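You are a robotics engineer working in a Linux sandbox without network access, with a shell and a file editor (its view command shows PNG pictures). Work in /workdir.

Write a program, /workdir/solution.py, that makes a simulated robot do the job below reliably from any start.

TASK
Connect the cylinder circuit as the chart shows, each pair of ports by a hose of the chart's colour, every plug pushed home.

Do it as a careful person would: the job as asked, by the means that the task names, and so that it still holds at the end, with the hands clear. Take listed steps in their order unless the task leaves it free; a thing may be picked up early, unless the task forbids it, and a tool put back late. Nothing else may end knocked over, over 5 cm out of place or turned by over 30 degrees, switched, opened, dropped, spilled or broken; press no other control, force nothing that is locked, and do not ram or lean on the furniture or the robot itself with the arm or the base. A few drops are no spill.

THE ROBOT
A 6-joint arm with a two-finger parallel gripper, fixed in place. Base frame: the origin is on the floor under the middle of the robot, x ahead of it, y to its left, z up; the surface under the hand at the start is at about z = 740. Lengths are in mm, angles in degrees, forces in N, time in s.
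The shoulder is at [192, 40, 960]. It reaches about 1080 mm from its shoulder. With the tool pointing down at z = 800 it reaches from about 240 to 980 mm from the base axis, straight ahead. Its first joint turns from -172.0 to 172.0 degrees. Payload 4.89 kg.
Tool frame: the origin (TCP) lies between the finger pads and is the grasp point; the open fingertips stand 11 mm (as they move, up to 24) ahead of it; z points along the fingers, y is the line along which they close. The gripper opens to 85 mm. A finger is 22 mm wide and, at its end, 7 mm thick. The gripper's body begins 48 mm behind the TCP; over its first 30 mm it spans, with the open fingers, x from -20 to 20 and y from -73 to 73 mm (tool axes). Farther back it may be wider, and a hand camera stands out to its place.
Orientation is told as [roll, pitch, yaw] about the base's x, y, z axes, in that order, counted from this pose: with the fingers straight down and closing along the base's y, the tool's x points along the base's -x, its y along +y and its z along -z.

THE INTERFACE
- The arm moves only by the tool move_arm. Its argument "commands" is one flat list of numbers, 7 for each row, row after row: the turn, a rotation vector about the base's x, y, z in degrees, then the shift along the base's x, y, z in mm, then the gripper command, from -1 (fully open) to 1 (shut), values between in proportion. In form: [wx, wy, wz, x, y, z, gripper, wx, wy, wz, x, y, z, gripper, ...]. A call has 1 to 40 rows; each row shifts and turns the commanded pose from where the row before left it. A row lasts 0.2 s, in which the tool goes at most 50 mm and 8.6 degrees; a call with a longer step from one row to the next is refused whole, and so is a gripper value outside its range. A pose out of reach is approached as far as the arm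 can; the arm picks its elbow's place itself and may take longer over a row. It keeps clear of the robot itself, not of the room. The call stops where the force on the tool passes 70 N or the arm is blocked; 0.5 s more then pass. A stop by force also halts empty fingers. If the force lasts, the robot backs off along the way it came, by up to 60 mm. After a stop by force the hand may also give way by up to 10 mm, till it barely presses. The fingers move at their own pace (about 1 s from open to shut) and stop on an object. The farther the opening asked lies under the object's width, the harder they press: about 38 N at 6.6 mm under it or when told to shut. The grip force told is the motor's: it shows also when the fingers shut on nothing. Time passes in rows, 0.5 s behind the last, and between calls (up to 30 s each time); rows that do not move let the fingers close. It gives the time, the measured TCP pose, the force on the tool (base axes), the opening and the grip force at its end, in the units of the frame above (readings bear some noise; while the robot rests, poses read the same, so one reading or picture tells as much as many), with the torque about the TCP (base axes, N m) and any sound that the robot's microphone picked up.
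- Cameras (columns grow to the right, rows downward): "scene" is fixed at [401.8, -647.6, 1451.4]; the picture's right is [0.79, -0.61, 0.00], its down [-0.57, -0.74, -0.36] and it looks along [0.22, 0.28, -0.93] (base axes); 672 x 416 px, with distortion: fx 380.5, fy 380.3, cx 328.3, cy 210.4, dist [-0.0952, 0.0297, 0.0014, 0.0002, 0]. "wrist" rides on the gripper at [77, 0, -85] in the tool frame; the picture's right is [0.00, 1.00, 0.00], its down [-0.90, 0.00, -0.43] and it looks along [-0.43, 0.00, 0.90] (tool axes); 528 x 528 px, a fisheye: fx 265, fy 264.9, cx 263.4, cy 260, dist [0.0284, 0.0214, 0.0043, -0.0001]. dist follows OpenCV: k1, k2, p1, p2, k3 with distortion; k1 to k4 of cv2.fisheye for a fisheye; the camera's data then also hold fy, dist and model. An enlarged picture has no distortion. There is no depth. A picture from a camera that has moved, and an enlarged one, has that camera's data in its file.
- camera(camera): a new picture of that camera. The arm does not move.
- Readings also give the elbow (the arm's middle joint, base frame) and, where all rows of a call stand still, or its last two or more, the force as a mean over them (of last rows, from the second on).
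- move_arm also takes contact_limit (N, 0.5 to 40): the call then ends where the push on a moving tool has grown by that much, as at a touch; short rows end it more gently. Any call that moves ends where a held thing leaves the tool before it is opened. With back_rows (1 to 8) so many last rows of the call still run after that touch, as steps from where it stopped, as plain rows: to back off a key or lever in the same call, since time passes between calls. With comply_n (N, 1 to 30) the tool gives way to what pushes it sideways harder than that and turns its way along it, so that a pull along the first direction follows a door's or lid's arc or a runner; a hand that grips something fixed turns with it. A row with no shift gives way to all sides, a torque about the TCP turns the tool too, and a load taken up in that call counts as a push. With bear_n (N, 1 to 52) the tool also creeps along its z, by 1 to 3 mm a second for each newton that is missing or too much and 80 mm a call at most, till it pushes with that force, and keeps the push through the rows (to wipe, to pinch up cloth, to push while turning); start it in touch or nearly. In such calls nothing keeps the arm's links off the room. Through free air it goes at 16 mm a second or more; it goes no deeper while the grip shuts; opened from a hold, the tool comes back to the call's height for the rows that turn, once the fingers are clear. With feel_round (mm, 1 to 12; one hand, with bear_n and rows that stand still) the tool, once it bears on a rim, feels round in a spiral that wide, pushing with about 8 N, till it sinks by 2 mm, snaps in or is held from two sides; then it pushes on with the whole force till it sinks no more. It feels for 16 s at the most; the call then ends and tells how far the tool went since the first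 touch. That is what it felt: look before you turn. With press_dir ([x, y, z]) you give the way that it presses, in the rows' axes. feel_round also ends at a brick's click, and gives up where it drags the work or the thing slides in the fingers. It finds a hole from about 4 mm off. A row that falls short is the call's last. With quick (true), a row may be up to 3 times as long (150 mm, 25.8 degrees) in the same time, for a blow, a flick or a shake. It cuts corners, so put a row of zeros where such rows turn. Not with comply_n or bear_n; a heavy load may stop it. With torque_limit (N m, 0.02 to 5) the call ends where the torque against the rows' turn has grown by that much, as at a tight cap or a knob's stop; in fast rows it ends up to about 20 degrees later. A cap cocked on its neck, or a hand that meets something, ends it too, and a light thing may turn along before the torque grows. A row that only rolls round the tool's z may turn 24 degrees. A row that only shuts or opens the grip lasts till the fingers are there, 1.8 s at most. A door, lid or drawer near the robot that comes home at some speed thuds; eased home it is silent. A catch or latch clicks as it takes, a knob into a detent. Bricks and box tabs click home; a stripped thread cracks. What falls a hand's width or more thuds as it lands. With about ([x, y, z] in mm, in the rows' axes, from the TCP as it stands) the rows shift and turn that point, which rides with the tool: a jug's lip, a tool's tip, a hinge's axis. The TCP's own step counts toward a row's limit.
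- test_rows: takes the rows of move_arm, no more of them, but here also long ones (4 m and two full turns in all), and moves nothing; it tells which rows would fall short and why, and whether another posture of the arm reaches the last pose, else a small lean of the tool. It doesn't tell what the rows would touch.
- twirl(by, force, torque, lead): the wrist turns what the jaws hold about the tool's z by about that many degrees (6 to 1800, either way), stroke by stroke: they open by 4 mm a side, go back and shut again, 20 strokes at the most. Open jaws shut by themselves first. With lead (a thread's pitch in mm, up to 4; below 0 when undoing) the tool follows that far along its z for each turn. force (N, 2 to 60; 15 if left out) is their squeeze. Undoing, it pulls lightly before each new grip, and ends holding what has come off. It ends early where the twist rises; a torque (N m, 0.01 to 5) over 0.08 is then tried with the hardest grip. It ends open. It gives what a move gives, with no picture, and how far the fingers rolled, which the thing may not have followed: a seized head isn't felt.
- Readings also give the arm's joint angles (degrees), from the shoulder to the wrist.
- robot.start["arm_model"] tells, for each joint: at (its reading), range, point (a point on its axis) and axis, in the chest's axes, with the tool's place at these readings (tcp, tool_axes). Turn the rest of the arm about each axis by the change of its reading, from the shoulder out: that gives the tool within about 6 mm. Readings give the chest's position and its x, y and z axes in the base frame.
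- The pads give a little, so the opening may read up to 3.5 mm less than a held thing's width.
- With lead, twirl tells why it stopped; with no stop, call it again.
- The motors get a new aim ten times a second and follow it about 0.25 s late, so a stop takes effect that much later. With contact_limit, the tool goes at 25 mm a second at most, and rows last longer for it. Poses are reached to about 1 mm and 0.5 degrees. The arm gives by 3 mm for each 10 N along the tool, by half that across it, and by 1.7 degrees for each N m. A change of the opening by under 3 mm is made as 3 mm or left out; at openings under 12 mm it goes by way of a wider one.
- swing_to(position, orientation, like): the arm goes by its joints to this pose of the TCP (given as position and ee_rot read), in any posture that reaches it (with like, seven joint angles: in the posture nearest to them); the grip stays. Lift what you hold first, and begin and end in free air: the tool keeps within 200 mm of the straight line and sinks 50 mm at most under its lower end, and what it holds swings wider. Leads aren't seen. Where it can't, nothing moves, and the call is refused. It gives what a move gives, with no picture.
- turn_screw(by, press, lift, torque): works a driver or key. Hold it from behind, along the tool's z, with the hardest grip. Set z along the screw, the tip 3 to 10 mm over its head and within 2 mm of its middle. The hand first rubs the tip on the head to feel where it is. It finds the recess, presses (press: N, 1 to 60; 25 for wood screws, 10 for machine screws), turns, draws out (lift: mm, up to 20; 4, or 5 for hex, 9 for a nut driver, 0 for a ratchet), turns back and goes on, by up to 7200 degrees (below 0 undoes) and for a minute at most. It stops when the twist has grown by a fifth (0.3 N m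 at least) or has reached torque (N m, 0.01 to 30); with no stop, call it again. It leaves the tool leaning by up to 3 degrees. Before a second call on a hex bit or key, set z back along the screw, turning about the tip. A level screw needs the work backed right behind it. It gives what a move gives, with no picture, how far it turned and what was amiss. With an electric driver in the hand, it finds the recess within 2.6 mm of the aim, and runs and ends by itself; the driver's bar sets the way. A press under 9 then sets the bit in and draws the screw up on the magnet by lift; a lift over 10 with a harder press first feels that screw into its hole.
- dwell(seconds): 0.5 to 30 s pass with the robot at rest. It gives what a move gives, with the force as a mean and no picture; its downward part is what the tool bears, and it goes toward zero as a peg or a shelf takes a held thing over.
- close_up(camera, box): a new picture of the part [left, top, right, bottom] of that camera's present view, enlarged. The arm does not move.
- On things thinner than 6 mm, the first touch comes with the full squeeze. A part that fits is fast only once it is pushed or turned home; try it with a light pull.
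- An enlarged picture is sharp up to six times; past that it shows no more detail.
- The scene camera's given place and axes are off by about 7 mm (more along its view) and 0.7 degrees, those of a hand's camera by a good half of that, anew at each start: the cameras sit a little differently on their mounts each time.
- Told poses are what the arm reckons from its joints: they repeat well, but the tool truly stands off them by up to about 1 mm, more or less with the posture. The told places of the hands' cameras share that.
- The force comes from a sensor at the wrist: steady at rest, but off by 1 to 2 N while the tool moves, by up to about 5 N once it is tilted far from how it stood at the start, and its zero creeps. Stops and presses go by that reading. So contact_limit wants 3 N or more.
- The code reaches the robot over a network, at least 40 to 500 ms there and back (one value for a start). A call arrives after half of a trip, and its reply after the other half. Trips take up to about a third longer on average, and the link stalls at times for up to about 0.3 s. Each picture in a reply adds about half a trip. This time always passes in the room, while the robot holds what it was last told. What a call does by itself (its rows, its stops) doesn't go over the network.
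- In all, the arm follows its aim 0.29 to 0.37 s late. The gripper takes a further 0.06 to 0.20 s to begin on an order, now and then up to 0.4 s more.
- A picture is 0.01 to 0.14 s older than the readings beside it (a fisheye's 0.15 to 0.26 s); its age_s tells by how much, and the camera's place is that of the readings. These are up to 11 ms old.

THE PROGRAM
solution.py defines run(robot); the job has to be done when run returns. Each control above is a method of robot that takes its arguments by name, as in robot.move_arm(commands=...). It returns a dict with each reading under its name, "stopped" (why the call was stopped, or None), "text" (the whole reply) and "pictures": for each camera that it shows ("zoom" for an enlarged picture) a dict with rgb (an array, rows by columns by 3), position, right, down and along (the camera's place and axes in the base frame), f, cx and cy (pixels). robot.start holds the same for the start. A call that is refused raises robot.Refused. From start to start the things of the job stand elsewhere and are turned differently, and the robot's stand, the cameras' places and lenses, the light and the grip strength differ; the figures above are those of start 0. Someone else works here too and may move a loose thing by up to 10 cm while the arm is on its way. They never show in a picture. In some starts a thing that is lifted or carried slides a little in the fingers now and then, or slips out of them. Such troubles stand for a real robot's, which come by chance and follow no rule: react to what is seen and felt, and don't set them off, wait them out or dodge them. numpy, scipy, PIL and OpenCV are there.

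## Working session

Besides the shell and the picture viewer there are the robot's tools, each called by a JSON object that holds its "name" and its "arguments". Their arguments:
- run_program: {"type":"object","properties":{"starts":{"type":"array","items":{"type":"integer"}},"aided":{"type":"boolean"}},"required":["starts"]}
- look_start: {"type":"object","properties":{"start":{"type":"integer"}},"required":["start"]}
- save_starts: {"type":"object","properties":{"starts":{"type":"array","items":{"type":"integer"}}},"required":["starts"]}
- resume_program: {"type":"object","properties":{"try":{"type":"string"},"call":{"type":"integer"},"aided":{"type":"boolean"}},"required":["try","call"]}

Start 0 reads:
t: 0.0
position: [319.1, -394.2, 1083.0]
ee_rot: [0.0, 0.0, 0.0]
wrist_force: [0.0, 0.0, 0.0]
wrist_torque: [0.0, 0.0, 0.0]
finger_gap: 85.3
finger_force: 0.0
joint angles: [-73.2, -4.8, 0.0, 103.3, 98.6, 90.0, -73.2]
elbow: [57.1, 36.0, 1384.0]
chest position: [0.0, 0.1, 959.9]
chest axes: [[1.0, 0.0, 0.0], [0.0, 1.0, 0.0], [0.0, 0.0, 1.0]]
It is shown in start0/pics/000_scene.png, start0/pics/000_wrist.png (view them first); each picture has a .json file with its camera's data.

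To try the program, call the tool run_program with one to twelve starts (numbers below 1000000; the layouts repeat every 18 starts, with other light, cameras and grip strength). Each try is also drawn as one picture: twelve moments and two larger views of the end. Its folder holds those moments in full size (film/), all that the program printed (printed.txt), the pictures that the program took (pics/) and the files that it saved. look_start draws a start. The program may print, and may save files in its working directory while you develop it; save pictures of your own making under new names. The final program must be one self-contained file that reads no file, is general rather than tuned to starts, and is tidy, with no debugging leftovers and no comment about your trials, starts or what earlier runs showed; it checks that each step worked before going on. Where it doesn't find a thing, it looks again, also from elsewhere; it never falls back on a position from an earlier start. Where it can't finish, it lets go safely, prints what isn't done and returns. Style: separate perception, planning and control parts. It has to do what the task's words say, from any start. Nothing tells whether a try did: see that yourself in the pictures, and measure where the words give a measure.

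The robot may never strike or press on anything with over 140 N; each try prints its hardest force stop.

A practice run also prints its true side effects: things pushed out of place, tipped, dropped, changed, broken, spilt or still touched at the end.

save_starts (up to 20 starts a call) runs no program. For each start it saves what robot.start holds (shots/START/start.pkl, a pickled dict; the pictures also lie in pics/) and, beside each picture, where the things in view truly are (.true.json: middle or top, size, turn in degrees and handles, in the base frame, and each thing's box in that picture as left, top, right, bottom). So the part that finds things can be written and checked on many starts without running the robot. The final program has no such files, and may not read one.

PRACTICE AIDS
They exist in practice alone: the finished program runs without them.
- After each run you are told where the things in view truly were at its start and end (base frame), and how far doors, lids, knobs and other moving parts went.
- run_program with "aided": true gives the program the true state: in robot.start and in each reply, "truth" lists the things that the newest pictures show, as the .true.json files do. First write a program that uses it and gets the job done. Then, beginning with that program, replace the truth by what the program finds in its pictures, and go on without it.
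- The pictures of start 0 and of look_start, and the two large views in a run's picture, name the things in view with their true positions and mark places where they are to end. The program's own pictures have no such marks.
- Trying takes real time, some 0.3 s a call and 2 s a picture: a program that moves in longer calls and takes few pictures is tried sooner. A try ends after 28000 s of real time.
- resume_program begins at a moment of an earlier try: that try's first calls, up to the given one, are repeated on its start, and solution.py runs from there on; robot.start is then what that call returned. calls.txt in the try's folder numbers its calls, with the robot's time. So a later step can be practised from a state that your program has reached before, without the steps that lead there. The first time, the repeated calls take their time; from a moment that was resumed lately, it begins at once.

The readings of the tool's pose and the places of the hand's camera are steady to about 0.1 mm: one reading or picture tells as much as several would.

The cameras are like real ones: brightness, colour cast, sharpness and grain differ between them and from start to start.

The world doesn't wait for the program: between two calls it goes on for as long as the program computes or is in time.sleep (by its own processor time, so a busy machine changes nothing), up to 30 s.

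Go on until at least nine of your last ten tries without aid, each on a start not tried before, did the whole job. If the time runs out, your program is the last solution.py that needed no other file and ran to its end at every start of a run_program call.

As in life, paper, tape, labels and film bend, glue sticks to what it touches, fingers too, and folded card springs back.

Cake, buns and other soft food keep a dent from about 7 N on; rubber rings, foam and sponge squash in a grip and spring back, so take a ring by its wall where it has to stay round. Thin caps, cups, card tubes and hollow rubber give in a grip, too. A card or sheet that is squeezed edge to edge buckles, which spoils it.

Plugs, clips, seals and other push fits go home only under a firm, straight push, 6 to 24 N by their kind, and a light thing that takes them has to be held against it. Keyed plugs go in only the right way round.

```bash
cd /workdir; ls -laR . | head -50; cat start0/pics/*.json; nproc; free -g; python3 -c "import cv2, scipy, numpy; print(cv2.__version__, scipy.__version__, numpy.__version__)"
```

```text
.:
total 16
drwxr-xr-x  4 agent agent 4096 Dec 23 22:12 .
drwxr-xr-x 22 root  root  4096 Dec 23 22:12 ..
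drwxr-xr-x  2 agent agent 4096 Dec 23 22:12 pics
drwxr-xr-x  3 agent agent 4096 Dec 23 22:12 start0

./pics:
total 8
drwxr-xr-x 2 agent agent 4096 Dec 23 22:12 .
drwxr-xr-x 4 agent agent 4096 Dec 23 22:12 ..

./start0:
total 12
drwxr-xr-x 3 agent agent 4096 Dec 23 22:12 .
drwxr-xr-x 4 agent agent 4096 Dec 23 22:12 ..
drwxr-xr-x 2 agent agent 4096 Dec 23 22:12 pics

./start0/pics:
total 756
drwxr-xr-x 2 agent agent   4096 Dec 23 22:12 .
drwxr-xr-x 3 agent agent   4096 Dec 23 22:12 ..
-rw-r--r-- 1 agent agent    275 Jan  1  1970 000_scene.json
-rw-r--r-- 1 agent agent 386678 Jan  1  1970 000_scene.png
-rw-r--r-- 1 agent agent    269 Jan  1  1970 000_wrist.json
-rw-r--r-- 1 agent agent 367302 Jan  1  1970 000_wrist.png
{"position": [401.8, -647.6, 1451.4], "right": [0.7938, -0.6082, 0.0], "down": [-0.5677, -0.7409, -0.3589], "along": [0.2183, 0.2849, -0.9334], "f": 380.5, "cx": 328.3, "cy": 210.4, "fy": 380.3, "dist": [-0.0952, 0.0297, 0.0014, 0.0002, 0], "model": "radial", "age_s": 0.085}{"position": [242.4, -394.0, 1168.5], "right": [-0.002, 1.0, -0.0007], "down": [0.9031, 0.0021, 0.4293], "along": [0.4293, 0.0002, -0.9032], "f": 265.0, "cx": 263.4, "cy": 260.0, "fy": 264.9, "dist": [0.0284, 0.0214, 0.0043, -0.0001], "model": "fisheye", "age_s": 0.18}2
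               total        used        free      shared  buff/cache   available
Mem:               3           0           3           0           0           3
Swap:              0           0           0
4.12.0 1.16.1 2.3.5
```

View /workdir/start0/pics/000_scene.png

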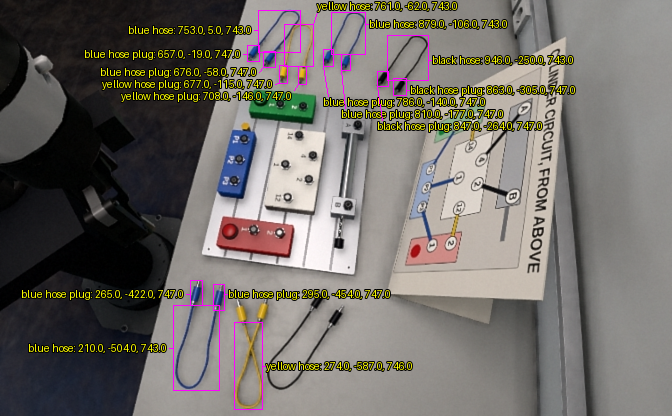

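View /workdir/start0/pics/000_wrist.png

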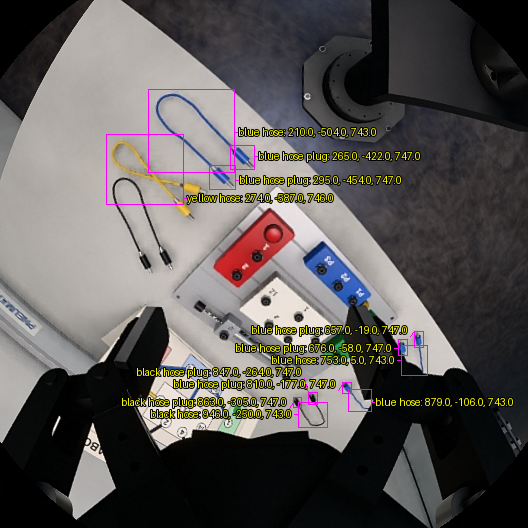

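{"name": "save_starts", "arguments": {"starts": [0,1,2,3,4,5,6,7,8,9,10,11,12,13,14,15,16,17]}}

```text
shots/0: start.pkl, pics/000_scene.true.json, pics/000_wrist.true.json
shots/1: start.pkl, pics/000_scene.true.json, pics/000_wrist.true.json
shots/2: start.pkl, pics/000_scene.true.json, pics/000_wrist.true.json
shots/3: start.pkl, pics/000_scene.true.json, pics/000_wrist.true.json
shots/4: start.pkl, pics/000_scene.true.json, pics/000_wrist.true.json
shots/5: start.pkl, pics/000_scene.true.json, pics/000_wrist.true.json
shots/6: start.pkl, pics/000_scene.true.json, pics/000_wrist.true.json
shots/7: start.pkl, pics/000_scene.true.json, pics/000_wrist.true.json
shots/8: start.pkl, pics/000_scene.true.json, pics/000_wrist.true.json
shots/9: start.pkl, pics/000_scene.true.json, pics/000_wrist.true.json
shots/10: start.pkl, pics/000_scene.true.json, pics/000_wrist.true.json
shots/11: start.pkl, pics/000_scene.true.json, pics/000_wrist.true.json
shots/12: start.pkl, pics/000_scene.true.json, pics/000_wrist.true.json
shots/13: start.pkl, pics/000_scene.true.json, pics/000_wrist.true.json
shots/14: start.pkl, pics/000_scene.true.json, pics/000_wrist.true.json
shots/15: start.pkl, pics/000_scene.true.json, pics/000_wrist.true.json
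shots/16: start.pkl, pics/000_scene.true.json, pics/000_wrist.true.json
shots/17: start.pkl, pics/000_scene.true.json, pics/000_wrist.true.json
```

{"name": "look_start", "arguments": {"start": 1}}

```text
t: 0.0
position: [304.5, -435.9, 1058.0]
ee_rot: [0.0, 0.0, 0.1]
wrist_force: [0.0, 0.0, 0.0]
wrist_torque: [0.0, 0.0, 0.0]
finger_gap: 85.1
finger_force: 0.1
joint angles: [-76.3, -0.2, 0.0, 102.7, 102.5, 90.0, -76.3]
elbow: [67.0, 3.0, 1385.2]
chest position: [-0.1, 0.1, 959.8]
chest axes: [[1.0, 0.0004, 0.0], [-0.0004, 1.0, 0.0], [0.0, 0.0, 1.0]]
pictures: runs/002_start1/pics/000_scene.png, runs/002_start1/pics/000_wrist.png
```

```bash
cd /workdir; ls -R shots/0 runs; cat shots/0/pics/000_scene.true.json; echo; cat shots/0/pics/000_wrist.true.json; python3 -c "
import pickle
d=pickle.load(open('shots/0/start.pkl','rb'))
for k,v in d.items():
    if k=='pictures':
        for c,p in v.items(): print(c,{a:(b if a!='rgb' else b.shape) for a,b in p.items()})
    else: print(k,repr(v))
"
```

```text
runs:
002_start1

runs/002_start1:
pics

runs/002_start1/pics:
000_scene.json
000_scene.png
000_wrist.json
000_wrist.png

shots/0:
pics
start.pkl

shots/0/pics:
000_scene.json
000_scene.png
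000_scene.true.json
000_wrist.json
000_wrist.png
000_wrist.true.json
{"time_s": 0.0, "things": [{"name": "blue hose", "centre": [753.0, 5.0, 743.0], "corners": [[802.0, 48.0, 742.0], [676.0, -9.0, 747.0], [696.0, -49.0, 747.0], [815.0, 18.0, 742.0]], "top_z": 747.0, "box": [258, 10, 300, 52]}, {"name": "blue hose plug", "centre": [657.0, -19.0, 747.0], "size": [14.0, 14.0, 47.0], "yaw": -60.0, "tilt": 90, "foot_top_z": [740.0, 754.0], "box": [247, 45, 259, 61]}, {"name": "blue hose plug", "centre": [676.0, -58.0, 747.0], "size": [14.0, 14.0, 47.0], "yaw": 116.0, "tilt": 90, "foot_top_z": [740.0, 754.0], "box": [263, 51, 275, 67]}, {"name": "yellow hose", "centre": [761.0, -62.0, 743.0], "corners": [[812.0, -35.0, 742.0], [789.0, -10.0, 742.0], [692.0, -100.0, 747.0], [723.0, -131.0, 747.0]], "top_z": 747.0, "box": [284, 24, 313, 66]}, {"name": "yellow hose plug", "centre": [677.0, -115.0, 747.0], "size": [14.0, 14.0, 47.0], "yaw": -44.0, "tilt": 90, "foot_top_z": [740.0, 754.0], "box": [279, 65, 287, 83]}, {"name": "yellow hose plug", "centre": [708.0, -146.0, 747.0], "size": [14.0, 14.0, 47.0], "yaw": 134.0, "tilt": 90, "foot_top_z": [740.0, 754.0], "box": [298, 66, 306, 84]}, {"name": "blue hose", "centre": [879.0, -106.0, 743.0], "corners": [[923.0, -58.0, 742.0], [804.0, -128.0, 747.0], [828.0, -165.0, 747.0], [939.0, -86.0, 742.0]], "top_z": 747.0, "box": [331, 12, 365, 54]}, {"name": "blue hose plug", "centre": [786.0, -140.0, 747.0], "size": [14.0, 14.0, 47.0], "yaw": -53.0, "tilt": 90, "foot_top_z": [740.0, 754.0], "box": [323, 49, 333, 66]}, {"name": "blue hose plug", "centre": [810.0, -177.0, 747.0], "size": [14.0, 14.0, 47.0], "yaw": 122.0, "tilt": 90, "foot_top_z": [740.0, 754.0], "box": [341, 54, 350, 70]}, {"name": "black hose", "centre": [946.0, -250.0, 743.0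], "corners": [[998.0, -211.0, 742.0], [868.0, -257.0, 747.0], [883.0, -297.0, 747.0], [1008.0, -243.0, 742.0]], "top_z": 747.0, "box": [387, 35, 428, 80]}, {"name": "black hose plug", "centre": [847.0, -264.0, 747.0], "size": [14.0, 14.0, 47.0], "yaw": -67.0, "tilt": 90, "foot_top_z": [740.0, 754.0], "box": [377, 71, 388, 86]}, {"name": "black hose plug", "centre": [863.0, -305.0, 747.0], "size": [14.0, 14.0, 47.0], "yaw": 110.0, "tilt": 90, "foot_top_z": [740.0, 754.0], "box": [393, 78, 406, 95]}, {"name": "blue hose", "centre": [210.0, -504.0, 743.0], "corners": [[280.0, -469.0, 747.0], [249.0, -437.0, 747.0], [158.0, -530.0, 742.0], [181.0, -556.0, 742.0]], "top_z": 747.0, "box": [173, 305, 219, 390]}, {"name": "blue hose plug", "centre": [265.0, -422.0, 747.0], "size": [14.0, 14.0, 47.0], "yaw": 127.0, "tilt": 90, "foot_top_z": [740.0, 754.0], "box": [190, 280, 202, 305]}, {"name": "blue hose plug", "centre": [295.0, -454.0, 747.0], "size": [14.0, 14.0, 47.0], "yaw": 133.0, "tilt": 90, "foot_top_z": [740.0, 754.0], "box": [213, 284, 224, 310]}, {"name": "yellow hose", "centre": [274.0, -587.0, 746.0], "corners": [[330.0, -535.0, 747.0], [306.0, -523.0, 746.0], [224.0, -623.0, 746.0], [249.0, -644.0, 742.0]], "top_z": 751.0, "box": [234, 322, 262, 409]}]}
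{"time_s": 0.0, "things": [{"name": "blue hose", "centre": [753.0, 5.0, 743.0], "corners": [[802.0, 48.0, 742.0], [676.0, -9.0, 747.0], [696.0, -49.0, 747.0], [815.0, 18.0, 742.0]], "top_z": 747.0, "box": [401, 345, 427, 375]}, {"name": "blue hose plug", "centre": [657.0, -19.0, 747.0], "size": [14.0, 14.0, 47.0], "yaw": -60.0, "tilt": 90, "foot_top_z": [740.0, 754.0], "box": [414, 331, 423, 347]}, {"name": "blue hose plug", "centre": [676.0, -58.0, 747.0], "size": [14.0, 14.0, 47.0], "yaw": 116.0, "tilt": 90, "foot_top_z": [740.0, 754.0], "box": [398, 339, 407, 355]}, {"name": "yellow hose", "centre": [761.0, -62.0, 743.0], "corners": [[812.0, -35.0, 742.0], [789.0, -10.0, 742.0], [692.0, -100.0, 747.0], [723.0, -131.0, 747.0]], "top_z": 747.0}, {"name": "yellow hose plug", "centre": [677.0, -115.0, 747.0], "size": [14.0, 14.0, 47.0], "yaw": -44.0, "tilt": 90, "foot_top_z": [740.0, 754.0]}, {"name": "yellow hose plug", "centre": [708.0, -146.0, 747.0], "size": [14.0, 14.0, 47.0], "yaw": 134.0, "tilt": 90, "foot_top_z": [740.0, 754.0]}, {"name": "blue hose", "centre": [879.0, -106.0, 743.0], "corners": [[923.0, -58.0, 742.0], [804.0, -128.0, 747.0], [828.0, -165.0, 747.0], [939.0, -86.0, 742.0]], "top_z": 747.0, "box": [348, 389, 371, 411]}, {"name": "blue hose plug", "centre": [786.0, -140.0, 747.0], "size": [14.0, 14.0, 47.0], "yaw": -53.0, "tilt": 90, "foot_top_z": [740.0, 754.0]}, {"name": "blue hose plug", "centre": [810.0, -177.0, 747.0], "size": [14.0, 14.0, 47.0], "yaw": 122.0, "tilt": 90, "foot_top_z": [740.0, 754.0], "box": [342, 382, 351, 393]}, {"name": "black hose", "centre": [946.0, -250.0, 743.0], "corners": [[998.0, -211.0, 742.0], [868.0, -257.0, 747.0], [883.0, -297.0, 747.0], [1008.0, -243.0, 742.0]], "top_z": 747.0, "box": [298, 402, 327, 427]}, {"name":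 "black hose plug", "centre": [847.0, -264.0, 747.0], "size": [14.0, 14.0, 47.0], "yaw": -67.0, "tilt": 90, "foot_top_z": [740.0, 754.0], "box": [308, 392, 317, 404]}, {"name": "black hose plug", "centre": [863.0, -305.0, 747.0], "size": [14.0, 14.0, 47.0], "yaw": 110.0, "tilt": 90, "foot_top_z": [740.0, 754.0], "box": [293, 397, 301, 407]}, {"name": "blue hose", "centre": [210.0, -504.0, 743.0], "corners": [[280.0, -469.0, 747.0], [249.0, -437.0, 747.0], [158.0, -530.0, 742.0], [181.0, -556.0, 742.0]], "top_z": 747.0, "box": [148, 89, 234, 172]}, {"name": "blue hose plug", "centre": [265.0, -422.0, 747.0], "size": [14.0, 14.0, 47.0], "yaw": 127.0, "tilt": 90, "foot_top_z": [740.0, 754.0], "box": [230, 145, 254, 169]}, {"name": "blue hose plug", "centre": [295.0, -454.0, 747.0], "size": [14.0, 14.0, 47.0], "yaw": 133.0, "tilt": 90, "foot_top_z": [740.0, 754.0], "box": [209, 165, 235, 189]}, {"name": "yellow hose", "centre": [274.0, -587.0, 746.0], "corners": [[330.0, -535.0, 747.0], [306.0, -523.0, 746.0], [224.0, -623.0, 746.0], [249.0, -644.0, 742.0]], "top_z": 751.0, "box": [106, 134, 183, 204]}]}stopped None
text 't: 0.0\nposition: [319.1, -394.2, 1083.0]\nee_rot: [0.0, 0.0, 0.0]\nwrist_force: [0.0, 0.0, 0.0]\nwrist_torque: [0.0, 0.0, 0.0]\nfinger_gap: 85.3\nfinger_force: 0.0\njoint angles: [-73.2, -4.8, 0.0, 103.3, 98.6, 90.0, -73.2]\nelbow: [57.1, 36.0, 1384.0]\nchest position: [0.0, 0.1, 959.9]\nchest axes: [[1.0, 0.0, 0.0], [0.0, 1.0, 0.0], [0.0, 0.0, 1.0]]'
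t 0.0
position [319.1, -394.2, 1083.0]
ee_rot [0.0, 0.0, 0.0]
wrist_force [0.0, 0.0, 0.0]
wrist_torque [0.0, 0.0, 0.0]
finger_gap 85.3
finger_force 0.0
joint angles [-73.2, -4.8, 0.0, 103.3, 98.6, 90.0, -73.2]
elbow [57.1, 36.0, 1384.0]
chest position [0.0, 0.1, 959.9]
chest axes [[1.0, 0.0, 0.0], [0.0, 1.0, 0.0], [0.0, 0.0, 1.0]]
scene {'position': array([ 401.8, -647.6, 1451.4]), 'right': array([ 0.7938, -0.6082,  0.    ]), 'down': array([-0.5677, -0.7409, -0.3589]), 'along': array([ 0.2183,  0.2849, -0.9334]), 'f': 380.5, 'cx': 328.3, 'cy': 210.4, 'fy': 380.3, 'dist': array([-0.0952,  0.0297,  0.0014,  0.0002,  0.    ]), 'model': 'radial', 'age_s': 0.085, 'rgb': (416, 672, 3)}
wrist {'position': array([ 242.4, -394. , 1168.5]), 'right': array([-2.e-03,  1.e+00, -7.e-04]), 'down': array([0.9031, 0.0021, 0.4293]), 'along': array([ 4.293e-01,  2.000e-04, -9.032e-01]), 'f': 265.0, 'cx': 263.4, 'cy': 260.0, 'fy': 264.9, 'dist': array([ 0.0284,  0.0214,  0.0043, -0.0001]), 'model': 'fisheye', 'age_s': 0.18, 'rgb': (528, 528, 3)}
arm_model {'at': [-73.19, -4.76, 0.0, 103.34, 98.59, 90.01, -73.21], 'range': [[-170.0, 170.0], [-95.0, 112.0], [0.0, 0.0], [2.0, 164.0], [-66.0, 273.0], [-170.0, 170.0], [-175.0, 175.0]], 'point': [[60.0, 0.0, 0.0], [192.1, 39.9, 0.0], [192.1, 39.9, 0.0], [56.5, 35.7, 423.5], [168.6, -335.3, 365.0], [290.2, -298.6, 365.0], [319.1, -394.3, 265.0]], 'axis': [[0.0, 0.0, 1.0], [0.9573, 0.2892, 0.0], [0.0, 0.0, 0.0], [0.9573, 0.2892, 0.0], [-0.9573, -0.2892, 0.0], [-0.2892, 0.9573, -0.0001], [-0.0001, -0.0001, -1.0]], 'slides': [False, False, False, False, False, False, False], 'tcp': [319.1, -394.3, 123.0], 'tool_axes': [[-1.0, -0.0004, 0.0001], [-0.0004, 1.0, -0.0001], [-0.0001, -0.0001, -1.0]]}
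```

View /workdir/runs/002_start1/pics/000_scene.png

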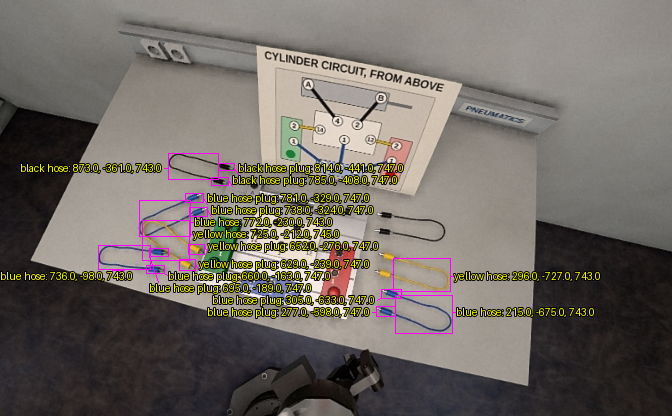

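```bash
cd /workdir; mkdir -p dev; cat > dev/mont.py <<'E'
import pickle, cv2, numpy as np
S=[pickle.load(open(f'shots/{i}/start.pkl','rb')) for i in range(18)]
for k in range(3):
    ims=[]
    for i in range(6*k,6*k+6):
        im=S[i]['pictures']['scene']['rgb'][:,:,::-1].copy()
        cv2.putText(im,str(i),(5,25),0,1,(0,255,0),2); ims.append(im)
    cv2.imwrite(f'dev/ms{k}.png',np.vstack([np.hstack(ims[j:j+2]) for j in (0,2,4)]))
    ims=[]
    for i in range(6*k,6*k+6):
        im=S[i]['pictures']['wrist']['rgb'][:,:,::-1].copy()
        cv2.putText(im,str(i),(5,25),0,1,(0,255,0),2); ims.append(im)
    cv2.imwrite(f'dev/mw{k}.png',np.vstack([np.hstack(ims[j:j+3]) for j in (0,3)]))
for i,s in enumerate(S):
    p=s['pictures']['scene']; w=s['pictures']['wrist']
    print(i,s['position'],s['ee_rot'],s['joint angles'],s['chest position'],p['position'],p['f'],p['rgb'].shape,w['f'],w['rgb'].shape, np.round(w['position']-s['position'],1),w['along'], s['arm_model']['point'][1])
E
python3 dev/mont.py
```

```text
0 [319.1, -394.2, 1083.0] [0.0, 0.0, 0.0] [-73.2, -4.8, 0.0, 103.3, 98.6, 90.0, -73.2] [0.0, 0.1, 959.9] [ 401.8 -647.6 1451.4] 380.5 (416, 672, 3) 265.0 (528, 528, 3) [-76.7   0.2  85.5] [ 4.293e-01  2.000e-04 -9.032e-01] [192.1, 39.9, 0.0]
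1 [304.5, -435.9, 1058.0] [0.0, 0.0, 0.1] [-76.3, -0.2, 0.0, 102.7, 102.5, 90.0, -76.3] [-0.1, 0.1, 959.8] [ 401.8 -501.1 1451.2] 280.3 (416, 672, 3) 265.0 (528, 528, 3) [-76.8  -0.8  85.8] [ 0.4306  0.0017 -0.9025] [194.1, 32.6, 0.0]
2 [244.5, -377.8, 1052.9] [0.0, 0.0, 0.0] [-82.6, -11.6, 0.0, 113.5, 102.0, 90.0, -82.5] [0.0, 0.1, 960.0] [ 401.3 -648.7 1291.1] 246.8 (416, 672, 3) 265.0 (528, 528, 3) [-76.8   0.8  86.1] [ 4.302e-01  7.000e-04 -9.028e-01] [196.8, 17.9, 0.0]
3 [481.4, -261.7, 1063.0] [0.0, 0.0, 0.0] [-47.5, -0.8, 0.0, 102.6, 101.7, 90.0, -47.5] [0.1, 0.0, 959.9] [  54.3 -647.8 1452.5] 384.2 (416, 672, 3) 265.0 (528, 528, 3) [-77.2   0.5  86. ] [ 0.4306  0.0015 -0.9025] [161.8, 93.2, 0.0]
4 [511.1, -67.1, 1060.6] [0.0, -0.1, 0.0] [-25.6, -6.5, 0.0, 108.2, 101.8, 90.0, -25.6] [-0.3, -0.1, 960.0] [  50.7 -646.2 1451.8] 263.7 (416, 672, 3) 265.0 (528, 528, 3) [-76.8  -0.4  85.5] [ 0.4308 -0.0012 -0.9025] [119.6, 124.5, 0.0]
5 [623.9, 71.2, 1020.6] [0.0, 0.0, 0.0] [-6.4, 10.5, 0.0, 96.5, 107.1, 90.0, -6.4] [0.0, 0.1, 959.9] [ 402.5  646.1 1452.3] 328.5 (416, 672, 3) 265.0 (528, 528, 3) [-75.9   0.3  86.1] [ 4.300e-01 -3.000e-04 -9.028e-01] [75.5, 137.1, 0.0]
6 [498.0, -145.7, 1073.8] [-0.1, 0.0, 0.0] [-35.3, -6.0, 0.0, 105.9, 99.9, 90.1, -35.3] [-0.0, -0.0, 960.0] [ 223.2  493.6 1455.1] 308.0 (416, 672, 3) 265.0 (528, 528, 3) [-77.4  -0.3  85.8] [ 0.4314 -0.0016 -0.9022] [139.7, 112.7, 0.0]
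7 [607.7, 11.1, 1078.0] [0.0, 0.0, 0.1] [-13.0, 5.9, 0.0, 93.3, 99.2, 90.0, -13.1] [0.0, 0.1, 960.0] [ 220.9  642.3 1456.5] 299.2 (416, 672, 3) 265.0 (528, 528, 3) [-77.4  -0.8  85.5] [ 4.317e-01  1.000e-04 -9.021e-01] [91.2, 134.4, 0.0]
8 [355.7, -309.0, 1025.3] [0.0, 0.0, 0.0] [-64.5, -9.4, 0.0, 116.0, 106.5, 90.0, -64.5] [-0.1, -0.1, 960.2] [ 400.2 -499.6 1290.9] 246.8 (416, 672, 3) 265.0 (528, 528, 3) [-77.1  -0.8  86.1] [ 0.4295  0.0027 -0.9031] [184.6, 59.4, 0.0]
9 [563.0, -115.9, 1032.4] [0.0, 0.0, 0.0] [-28.1, 3.0, 0.0, 103.3, 106.3, 90.0, -28.1] [-0.0, 0.2, 959.8] [ 218.9  644.  1453.7] 298.6 (416, 672, 3) 265.0 (528, 528, 3) [-76.6   0.5  86.3] [ 4.299e-01 -4.000e-04 -9.029e-01] [124.9, 121.8, 0.0]
10 [592.0, -151.2, 1028.1] [0.0, 0.0, 0.1] [-29.9, 8.2, 0.0, 98.2, 106.4, 90.0, -30.0] [0.2, -0.1, 960.2] [ 223.1 -499.1 1451.5] 339.3 (416, 672, 3) 265.0 (528, 528, 3) [-76.8  -0.9  86. ] [ 4.296e-01  5.000e-04 -9.030e-01] [128.8, 119.6, 0.0]
11 [186.6, -444.0, 1084.3] [-0.1, 0.0, 0.1] [-91.0, -6.3, 0.0, 104.6, 98.4, 90.0, -91.1] [-0.3, -0.1, 960.1] [  53.7 -647.8 1452.1] 383.8 (416, 672, 3) 265.0 (528, 528, 3) [-77.3  -0.3  85.9] [ 4.329e-01 -8.000e-04 -9.014e-01] [198.0, -2.4, 0.0]
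12 [540.2, 148.8, 1071.4] [0.1, 0.0, 0.0] [1.7, -0.1, 0.0, 100.6, 100.5, 89.9, 1.6] [-0.2, 0.2, 960.1] [ 221.6 -646.  1452.1] 247.5 (416, 672, 3) 265.0 (528, 528, 3) [-77.    0.2  85.5] [ 0.4294  0.0021 -0.9031] [56.0, 137.9, 0.0]
13 [559.2, -35.2, 1078.5] [0.0, -0.1, 0.1] [-19.6, -0.6, 0.0, 100.1, 99.5, 90.0, -19.7] [0.0, 0.2, 959.8] [ 404.8  646.9 1453.2] 253.7 (416, 672, 3) 265.0 (528, 528, 3) [-76.6  -0.7  85.1] [ 4.316e-01  2.000e-04 -9.021e-01] [106.3, 130.0, 0.0]
14 [491.4, -358.5, 1049.8] [0.0, -0.1, 0.0] [-53.6, 8.5, 0.0, 94.6, 103.1, 90.0, -53.5] [0.3, -0.1, 960.0] [ 399.9  493.2 1294.5] 356.1 (416, 672, 3) 265.0 (528, 528, 3) [-76.8   0.8  85.4] [ 0.4308 -0.     -0.9024] [171.0, 82.0, 0.0]
15 [502.3, -253.3, 1024.7] [-0.1, 0.1, 0.1] [-45.0, 2.4, 0.0, 105.1, 107.5, 90.1, -45.1] [-0.1, -0.1, 960.0] [ 402.8 -648.2 1451.5] 295.6 (416, 672, 3) 265.0 (528, 528, 3) [-77.2   0.   85.7] [ 0.4273 -0.0012 -0.9041] [157.5, 97.6, 0.0]
16 [287.9, -344.9, 1035.0] [0.0, 0.0, 0.0] [-75.4, -11.9, 0.0, 116.5, 104.5, 90.0, -75.4] [0.0, -0.2, 960.0] [ 223.9 -649.1 1451.9] 313.6 (416, 672, 3) 265.0 (528, 528, 3) [-76.5  -0.8  86. ] [ 0.4311  0.0018 -0.9024] [193.6, 34.7, 0.0]
17 [216.1, -487.8, 1078.8] [0.0, 0.0, 0.0] [-87.4, 1.0, 0.0, 98.4, 99.4, 90.0, -87.4] [0.0, -0.1, 959.9] [ 405.   494.4 1295.8] 265.3 (416, 672, 3) 265.0 (528, 528, 3) [-76.    0.   85.8] [ 4.301e-01 -4.000e-04 -9.028e-01] [197.9, 6.3, 0.0]
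```

View /workdir/dev/ms0.png

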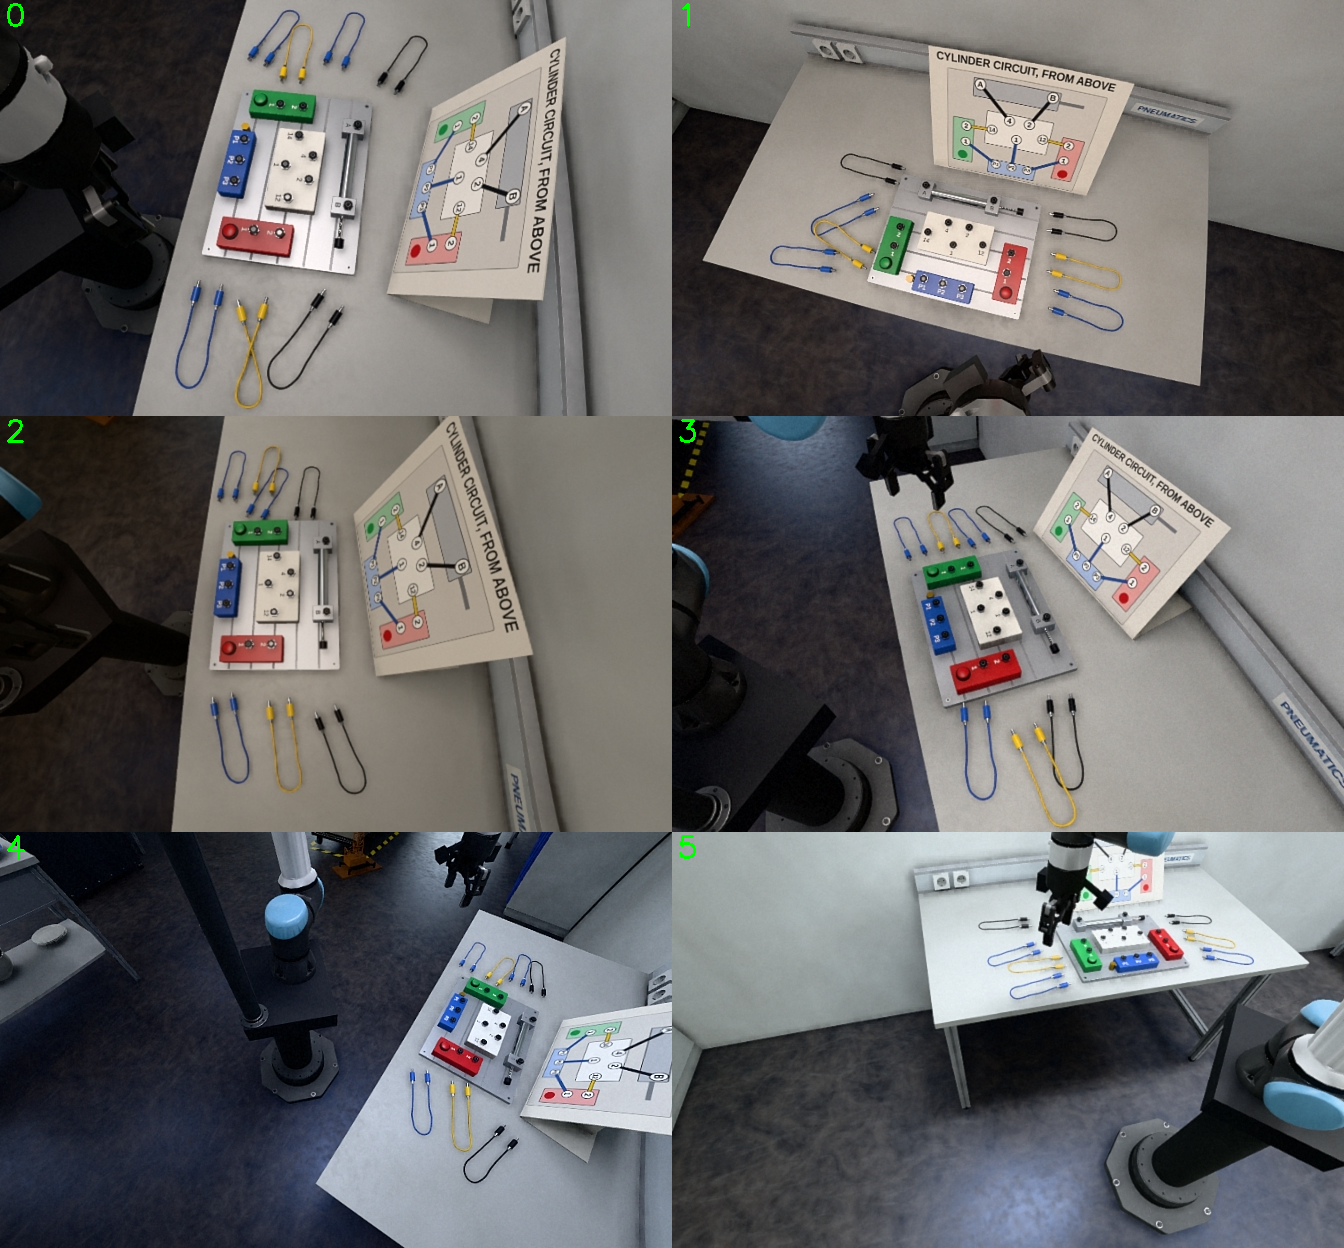

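View /workdir/dev/ms1.png

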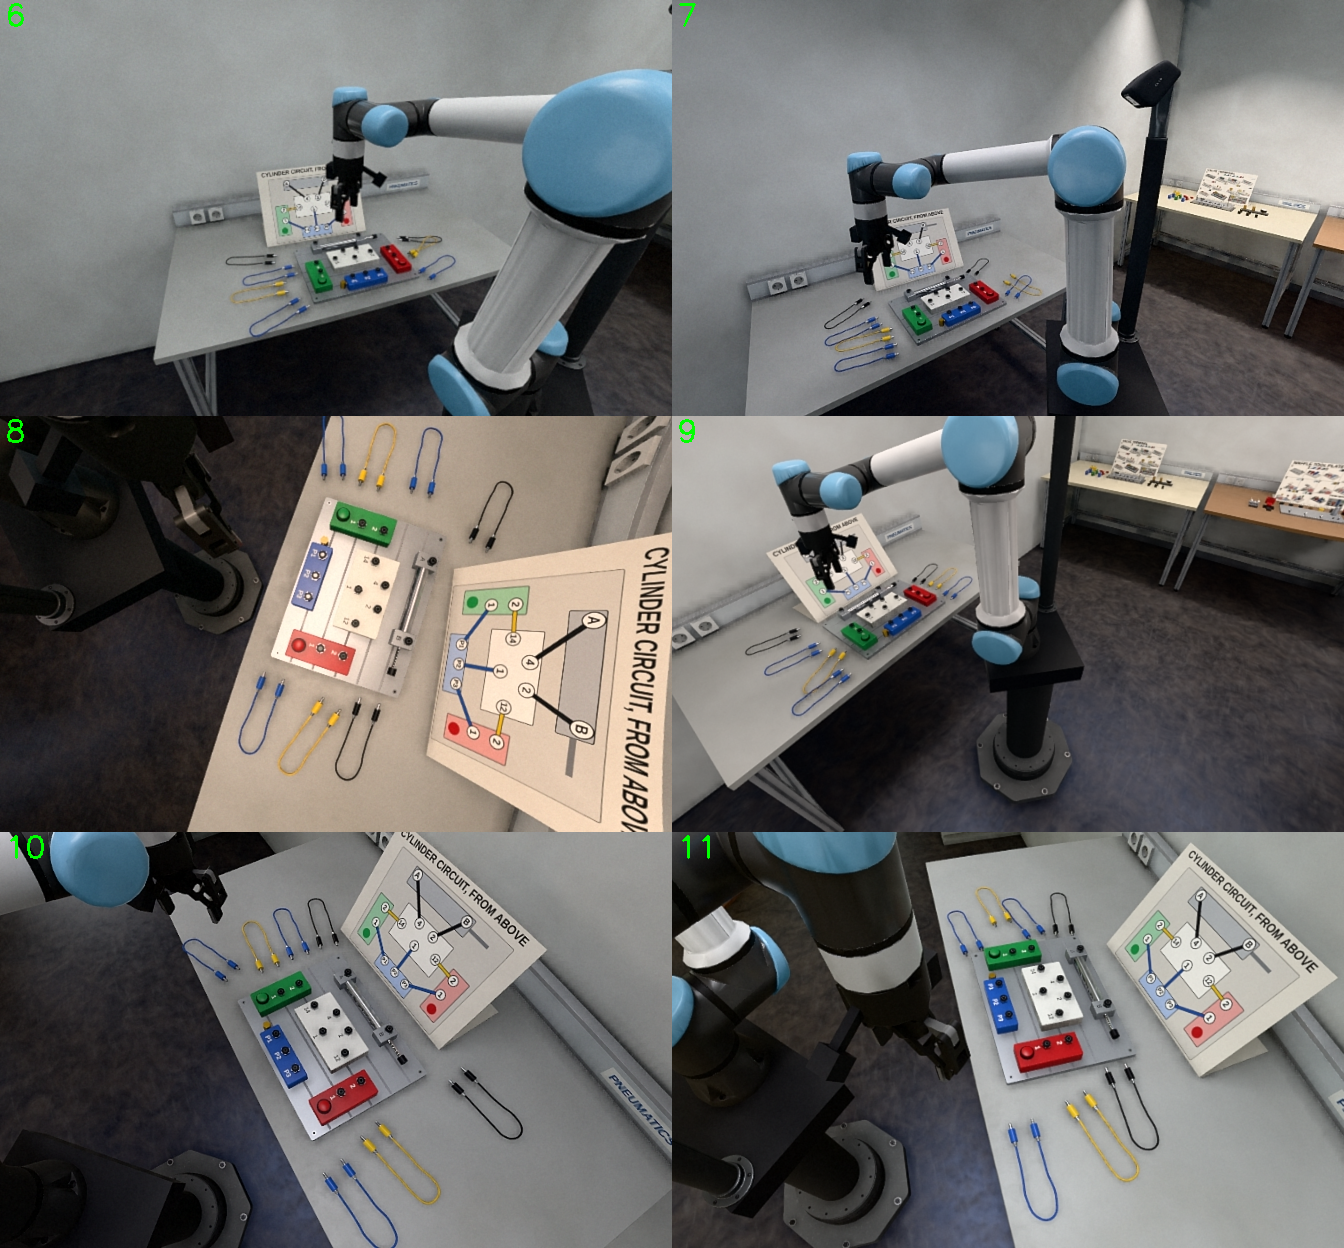

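View /workdir/dev/ms2.png

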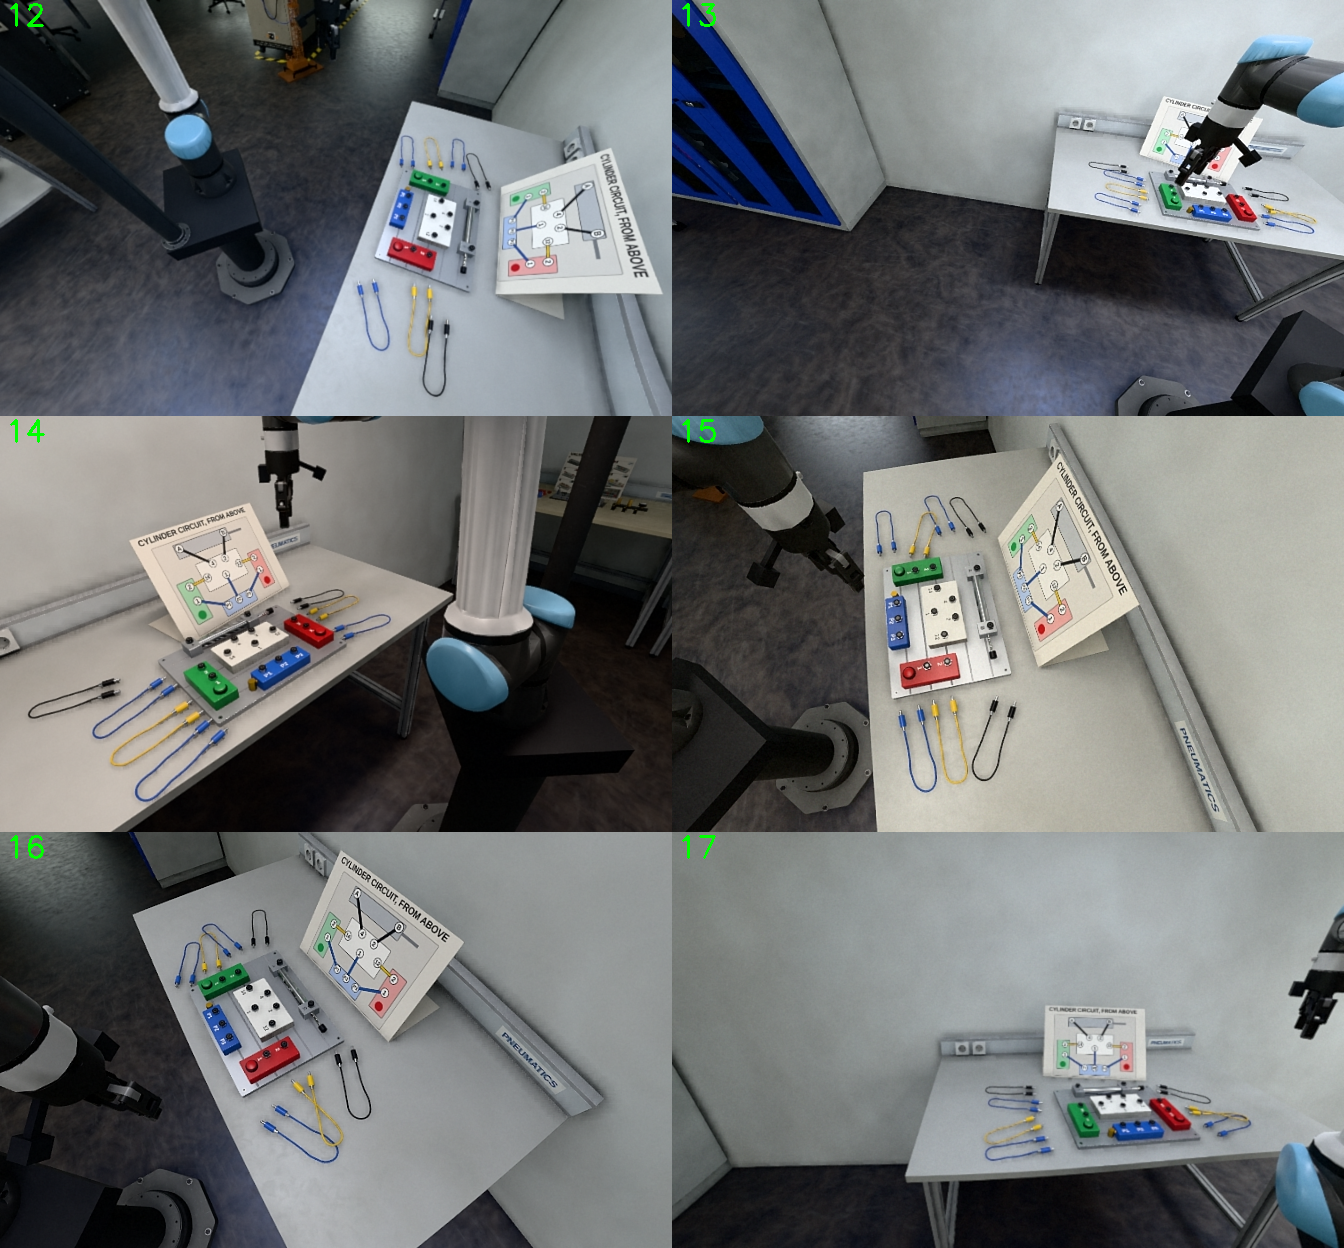

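```bash
cd /workdir; cat > solution.py <<'E'
import numpy as np, pickle, json, time
from scipy.spatial.transform import Rotation as Rot
R0=np.diag([-1.,1,-1])
def run(robot):
    print(robot.start.get('truth'))
    print([m for m in dir(robot) if not m.startswith('_')])
    t=time.time()
    r=robot.swing_to(position=[500,-330,930],orientation=[0,0,-40]); print(r['text'],list(r),list(r['pictures']),time.time()-t)
    r=robot.move_arm(commands=[0,0,0,0,0,-10,-1]); print(r['text'],list(r),list(r['pictures']),time.time()-t)
    r=robot.camera(camera='wrist'); print(r['text'],list(r),list(r['pictures']),time.time()-t)
    print(r.get('truth'))
    r=robot.close_up(camera='wrist',box=[110,60,410,360]); print(r['text'],list(r),{k:(v if k!='rgb' else v.shape) for k,v in r['pictures']['zoom'].items()},time.time()-t)
    r=robot.close_up(camera='wrist',box=[210,160,310,260]); print(r['text'],list(r),{k:(v if k!='rgb' else v.shape) for k,v in r['pictures']['zoom'].items()},time.time()-t)
    r=robot.swing_to(position=[270,-450,850],orientation=[0,0,-40]); print(r['text'])
    r=robot.camera(camera='wrist'); print(r.get('truth'))
    r=robot.close_up(camera='wrist',box=[160,100,360,300])
    r=robot.move_arm(commands=[0,0,0,0,0,0,0.67]); print(r['text'])
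    r=robot.camera(camera='wrist')
    r=robot.swing_to(position=[450,-330,1000],orientation=[0,0,-40]); print(r['text'])
    r=robot.close_up(camera='scene',box=[0,0,672,416]);print({k:(v if k!='rgb' else v.shape) for k,v in r['pictures']['zoom'].items()},time.time()-t)
E
```

```text
(no output)
```

{"name": "run_program", "arguments": {"starts": [0], "aided": true}}

```text
start 0: the program ran to its end; ended at 10 s after 12 calls; force stops 0; side effects: none; picture: runs/003_start0/film.png
truly, at the start (base frame, mm): blue hose middle [753.0, 5.0, 743.0]; blue hose plug middle [657.0, -19.0, 747.0], turned -60.0 degrees; blue hose plug middle [676.0, -58.0, 747.0], turned 116.0 degrees; yellow hose middle [761.0, -62.0, 743.0]; yellow hose plug middle [677.0, -115.0, 747.0], turned -44.0 degrees; yellow hose plug middle [708.0, -146.0, 747.0], turned 134.0 degrees; blue hose middle [879.0, -106.0, 743.0]; blue hose plug middle [786.0, -140.0, 747.0], turned -53.0 degrees; blue hose plug middle [810.0, -177.0, 747.0], turned 122.0 degrees; black hose middle [946.0, -250.0, 743.0]; black hose plug middle [847.0, -264.0, 747.0], turned -67.0 degrees; black hose plug middle [863.0, -305.0, 747.0], turned 110.0 degrees; blue hose middle [210.0, -504.0, 743.0]; blue hose plug middle [265.0, -422.0, 747.0], turned 127.0 degrees; blue hose plug middle [295.0, -454.0, 747.0], turned 133.0 degrees; yellow hose middle [274.0, -587.0, 746.0]
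truly, at the end (base frame, mm): blue hose middle [753.0, 5.0, 743.0]; blue hose plug middle [657.0, -19.0, 747.0], turned -60.0 degrees; blue hose plug middle [676.0, -58.0, 747.0], turned 116.0 degrees; yellow hose middle [761.0, -62.0, 743.0]; yellow hose plug middle [677.0, -115.0, 747.0], turned -44.0 degrees; yellow hose plug middle [708.0, -146.0, 747.0], turned 134.0 degrees; blue hose middle [879.0, -106.0, 743.0]; blue hose plug middle [786.0, -140.0, 747.0], turned -53.0 degrees; blue hose plug middle [810.0, -177.0, 747.0], turned 122.0 degrees; black hose middle [946.0, -250.0, 743.0]; black hose plug middle [847.0, -264.0, 747.0], turned -67.0 degrees; black hose plug middle [863.0, -305.0, 747.0], turned 110.0 degrees; blue hose middle [210.0, -504.0, 743.0]; blue hose plug middle [265.0, -422.0, 747.0], turned 127.0 degrees; blue hose plug middle [295.0, -454.0, 747.0], turned 133.0 degrees; yellow hose middle [274.0, -587.0, 746.0]
 'blue hose plug', 'centre': [786.0, -140.0, 747.0], 'size': [14.0, 14.0, 47.0], 'yaw': -53.0, 'tilt': 90, 'foot_top_z': [740.0, 754.0]}, {'name': 'blue hose plug', 'centre': [810.0, -177.0, 747.0], 'size': [14.0, 14.0, 47.0], 'yaw': 122.0, 'tilt': 90, 'foot_top_z': [740.0, 754.0]}, {'name': 'black hose', 'centre': [946.0, -250.0, 743.0], 'corners': [[998.0, -211.0, 742.0], [868.0, -257.0, 747.0], [883.0, -297.0, 747.0], [1008.0, -243.0, 742.0]], 'top_z': 747.0}, {'name': 'black hose plug', 'centre': [847.0, -264.0, 747.0], 'size': [14.0, 14.0, 47.0], 'yaw': -67.0, 'tilt': 90, 'foot_top_z': [740.0, 754.0]}, {'name': 'black hose plug', 'centre': [863.0, -305.0, 747.0], 'size': [14.0, 14.0, 47.0], 'yaw': 110.0, 'tilt': 90, 'foot_top_z': [740.0, 754.0]}, {'name': 'blue hose', 'centre': [210.0, -504.0, 743.0], 'corners': [[280.0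, -469.0, 747.0], [249.0, -437.0, 747.0], [158.0, -530.0, 742.0], [181.0, -556.0, 742.0]], 'top_z': 747.0}, {'name': 'blue hose plug', 'centre': [265.0, -422.0, 747.0], 'size': [14.0, 14.0, 47.0], 'yaw': 127.0, 'tilt': 90, 'foot_top_z': [740.0, 754.0]}, {'name': 'blue hose plug', 'centre': [295.0, -454.0, 747.0], 'size': [14.0, 14.0, 47.0], 'yaw': 133.0, 'tilt': 90, 'foot_top_z': [740.0, 754.0]}, {'name': 'yellow hose', 'centre': [274.0, -587.0, 746.0], 'corners': [[330.0, -535.0, 747.0], [306.0, -523.0, 746.0], [224.0, -623.0, 746.0], [249.0, -644.0, 742.0]], 'top_z': 751.0}]
t: 8.1
position: [270.0, -450.2, 849.7]
ee_rot: [0.1, 0.1, -39.9]
wrist_force: [0.4, -0.2, -0.1]
mean force: [0.29, -0.27, -0.12]
wrist_torque: [0.06, 0.04, 0.02]
finger_gap: 14.3
finger_force: 0.1
joint angles: [-80.6, 14.2, 0.0, 121.3, 135.4, 90.0, -40.7]
elbow: [83.8, -102.1, 1371.9]
joints allow a turn about the tool's z of: [210.0, -130.0]
chest position: [0.0, 0.1, 959.9]
chest axes: [[1.0, 0.0, 0.0], [0.0, 1.0, 0.0], [0.0, 0.0, 1.0]]
t: 9.8
position: [449.9, -329.7, 999.8]
ee_rot: [-0.1, 0.1, -39.9]
wrist_force: [-0.3, -0.1, -0.2]
wrist_torque: [0.01, -0.06, 0.0]
finger_gap: 14.3
finger_force: 0.0
joint angles: [-55.4, 3.8, 0.0, 107.5, 111.3, 90.2, -15.5]
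elbow: [82.0, -19.1, 1384.3]
chest position: [0.0, 0.2, 959.9]
chest axes: [[1.0, 0.0002, 0.0], [-0.0002, 1.0, 0.0], [0.0, 0.0, 1.0]]
{'position': array([ 401.8, -647.6, 1451.4]), 'right': array([ 0.7938, -0.6082,  0.    ]), 'down': array([-0.5677, -0.7409, -0.3589]), 'along': array([ 0.2183,  0.2849, -0.9334]), 'f': 352.1, 'cx': 328.1, 'cy': 211.4, 'age_s': 0.045, 'rgb': (416, 672, 3)} 13.985830545425415
```

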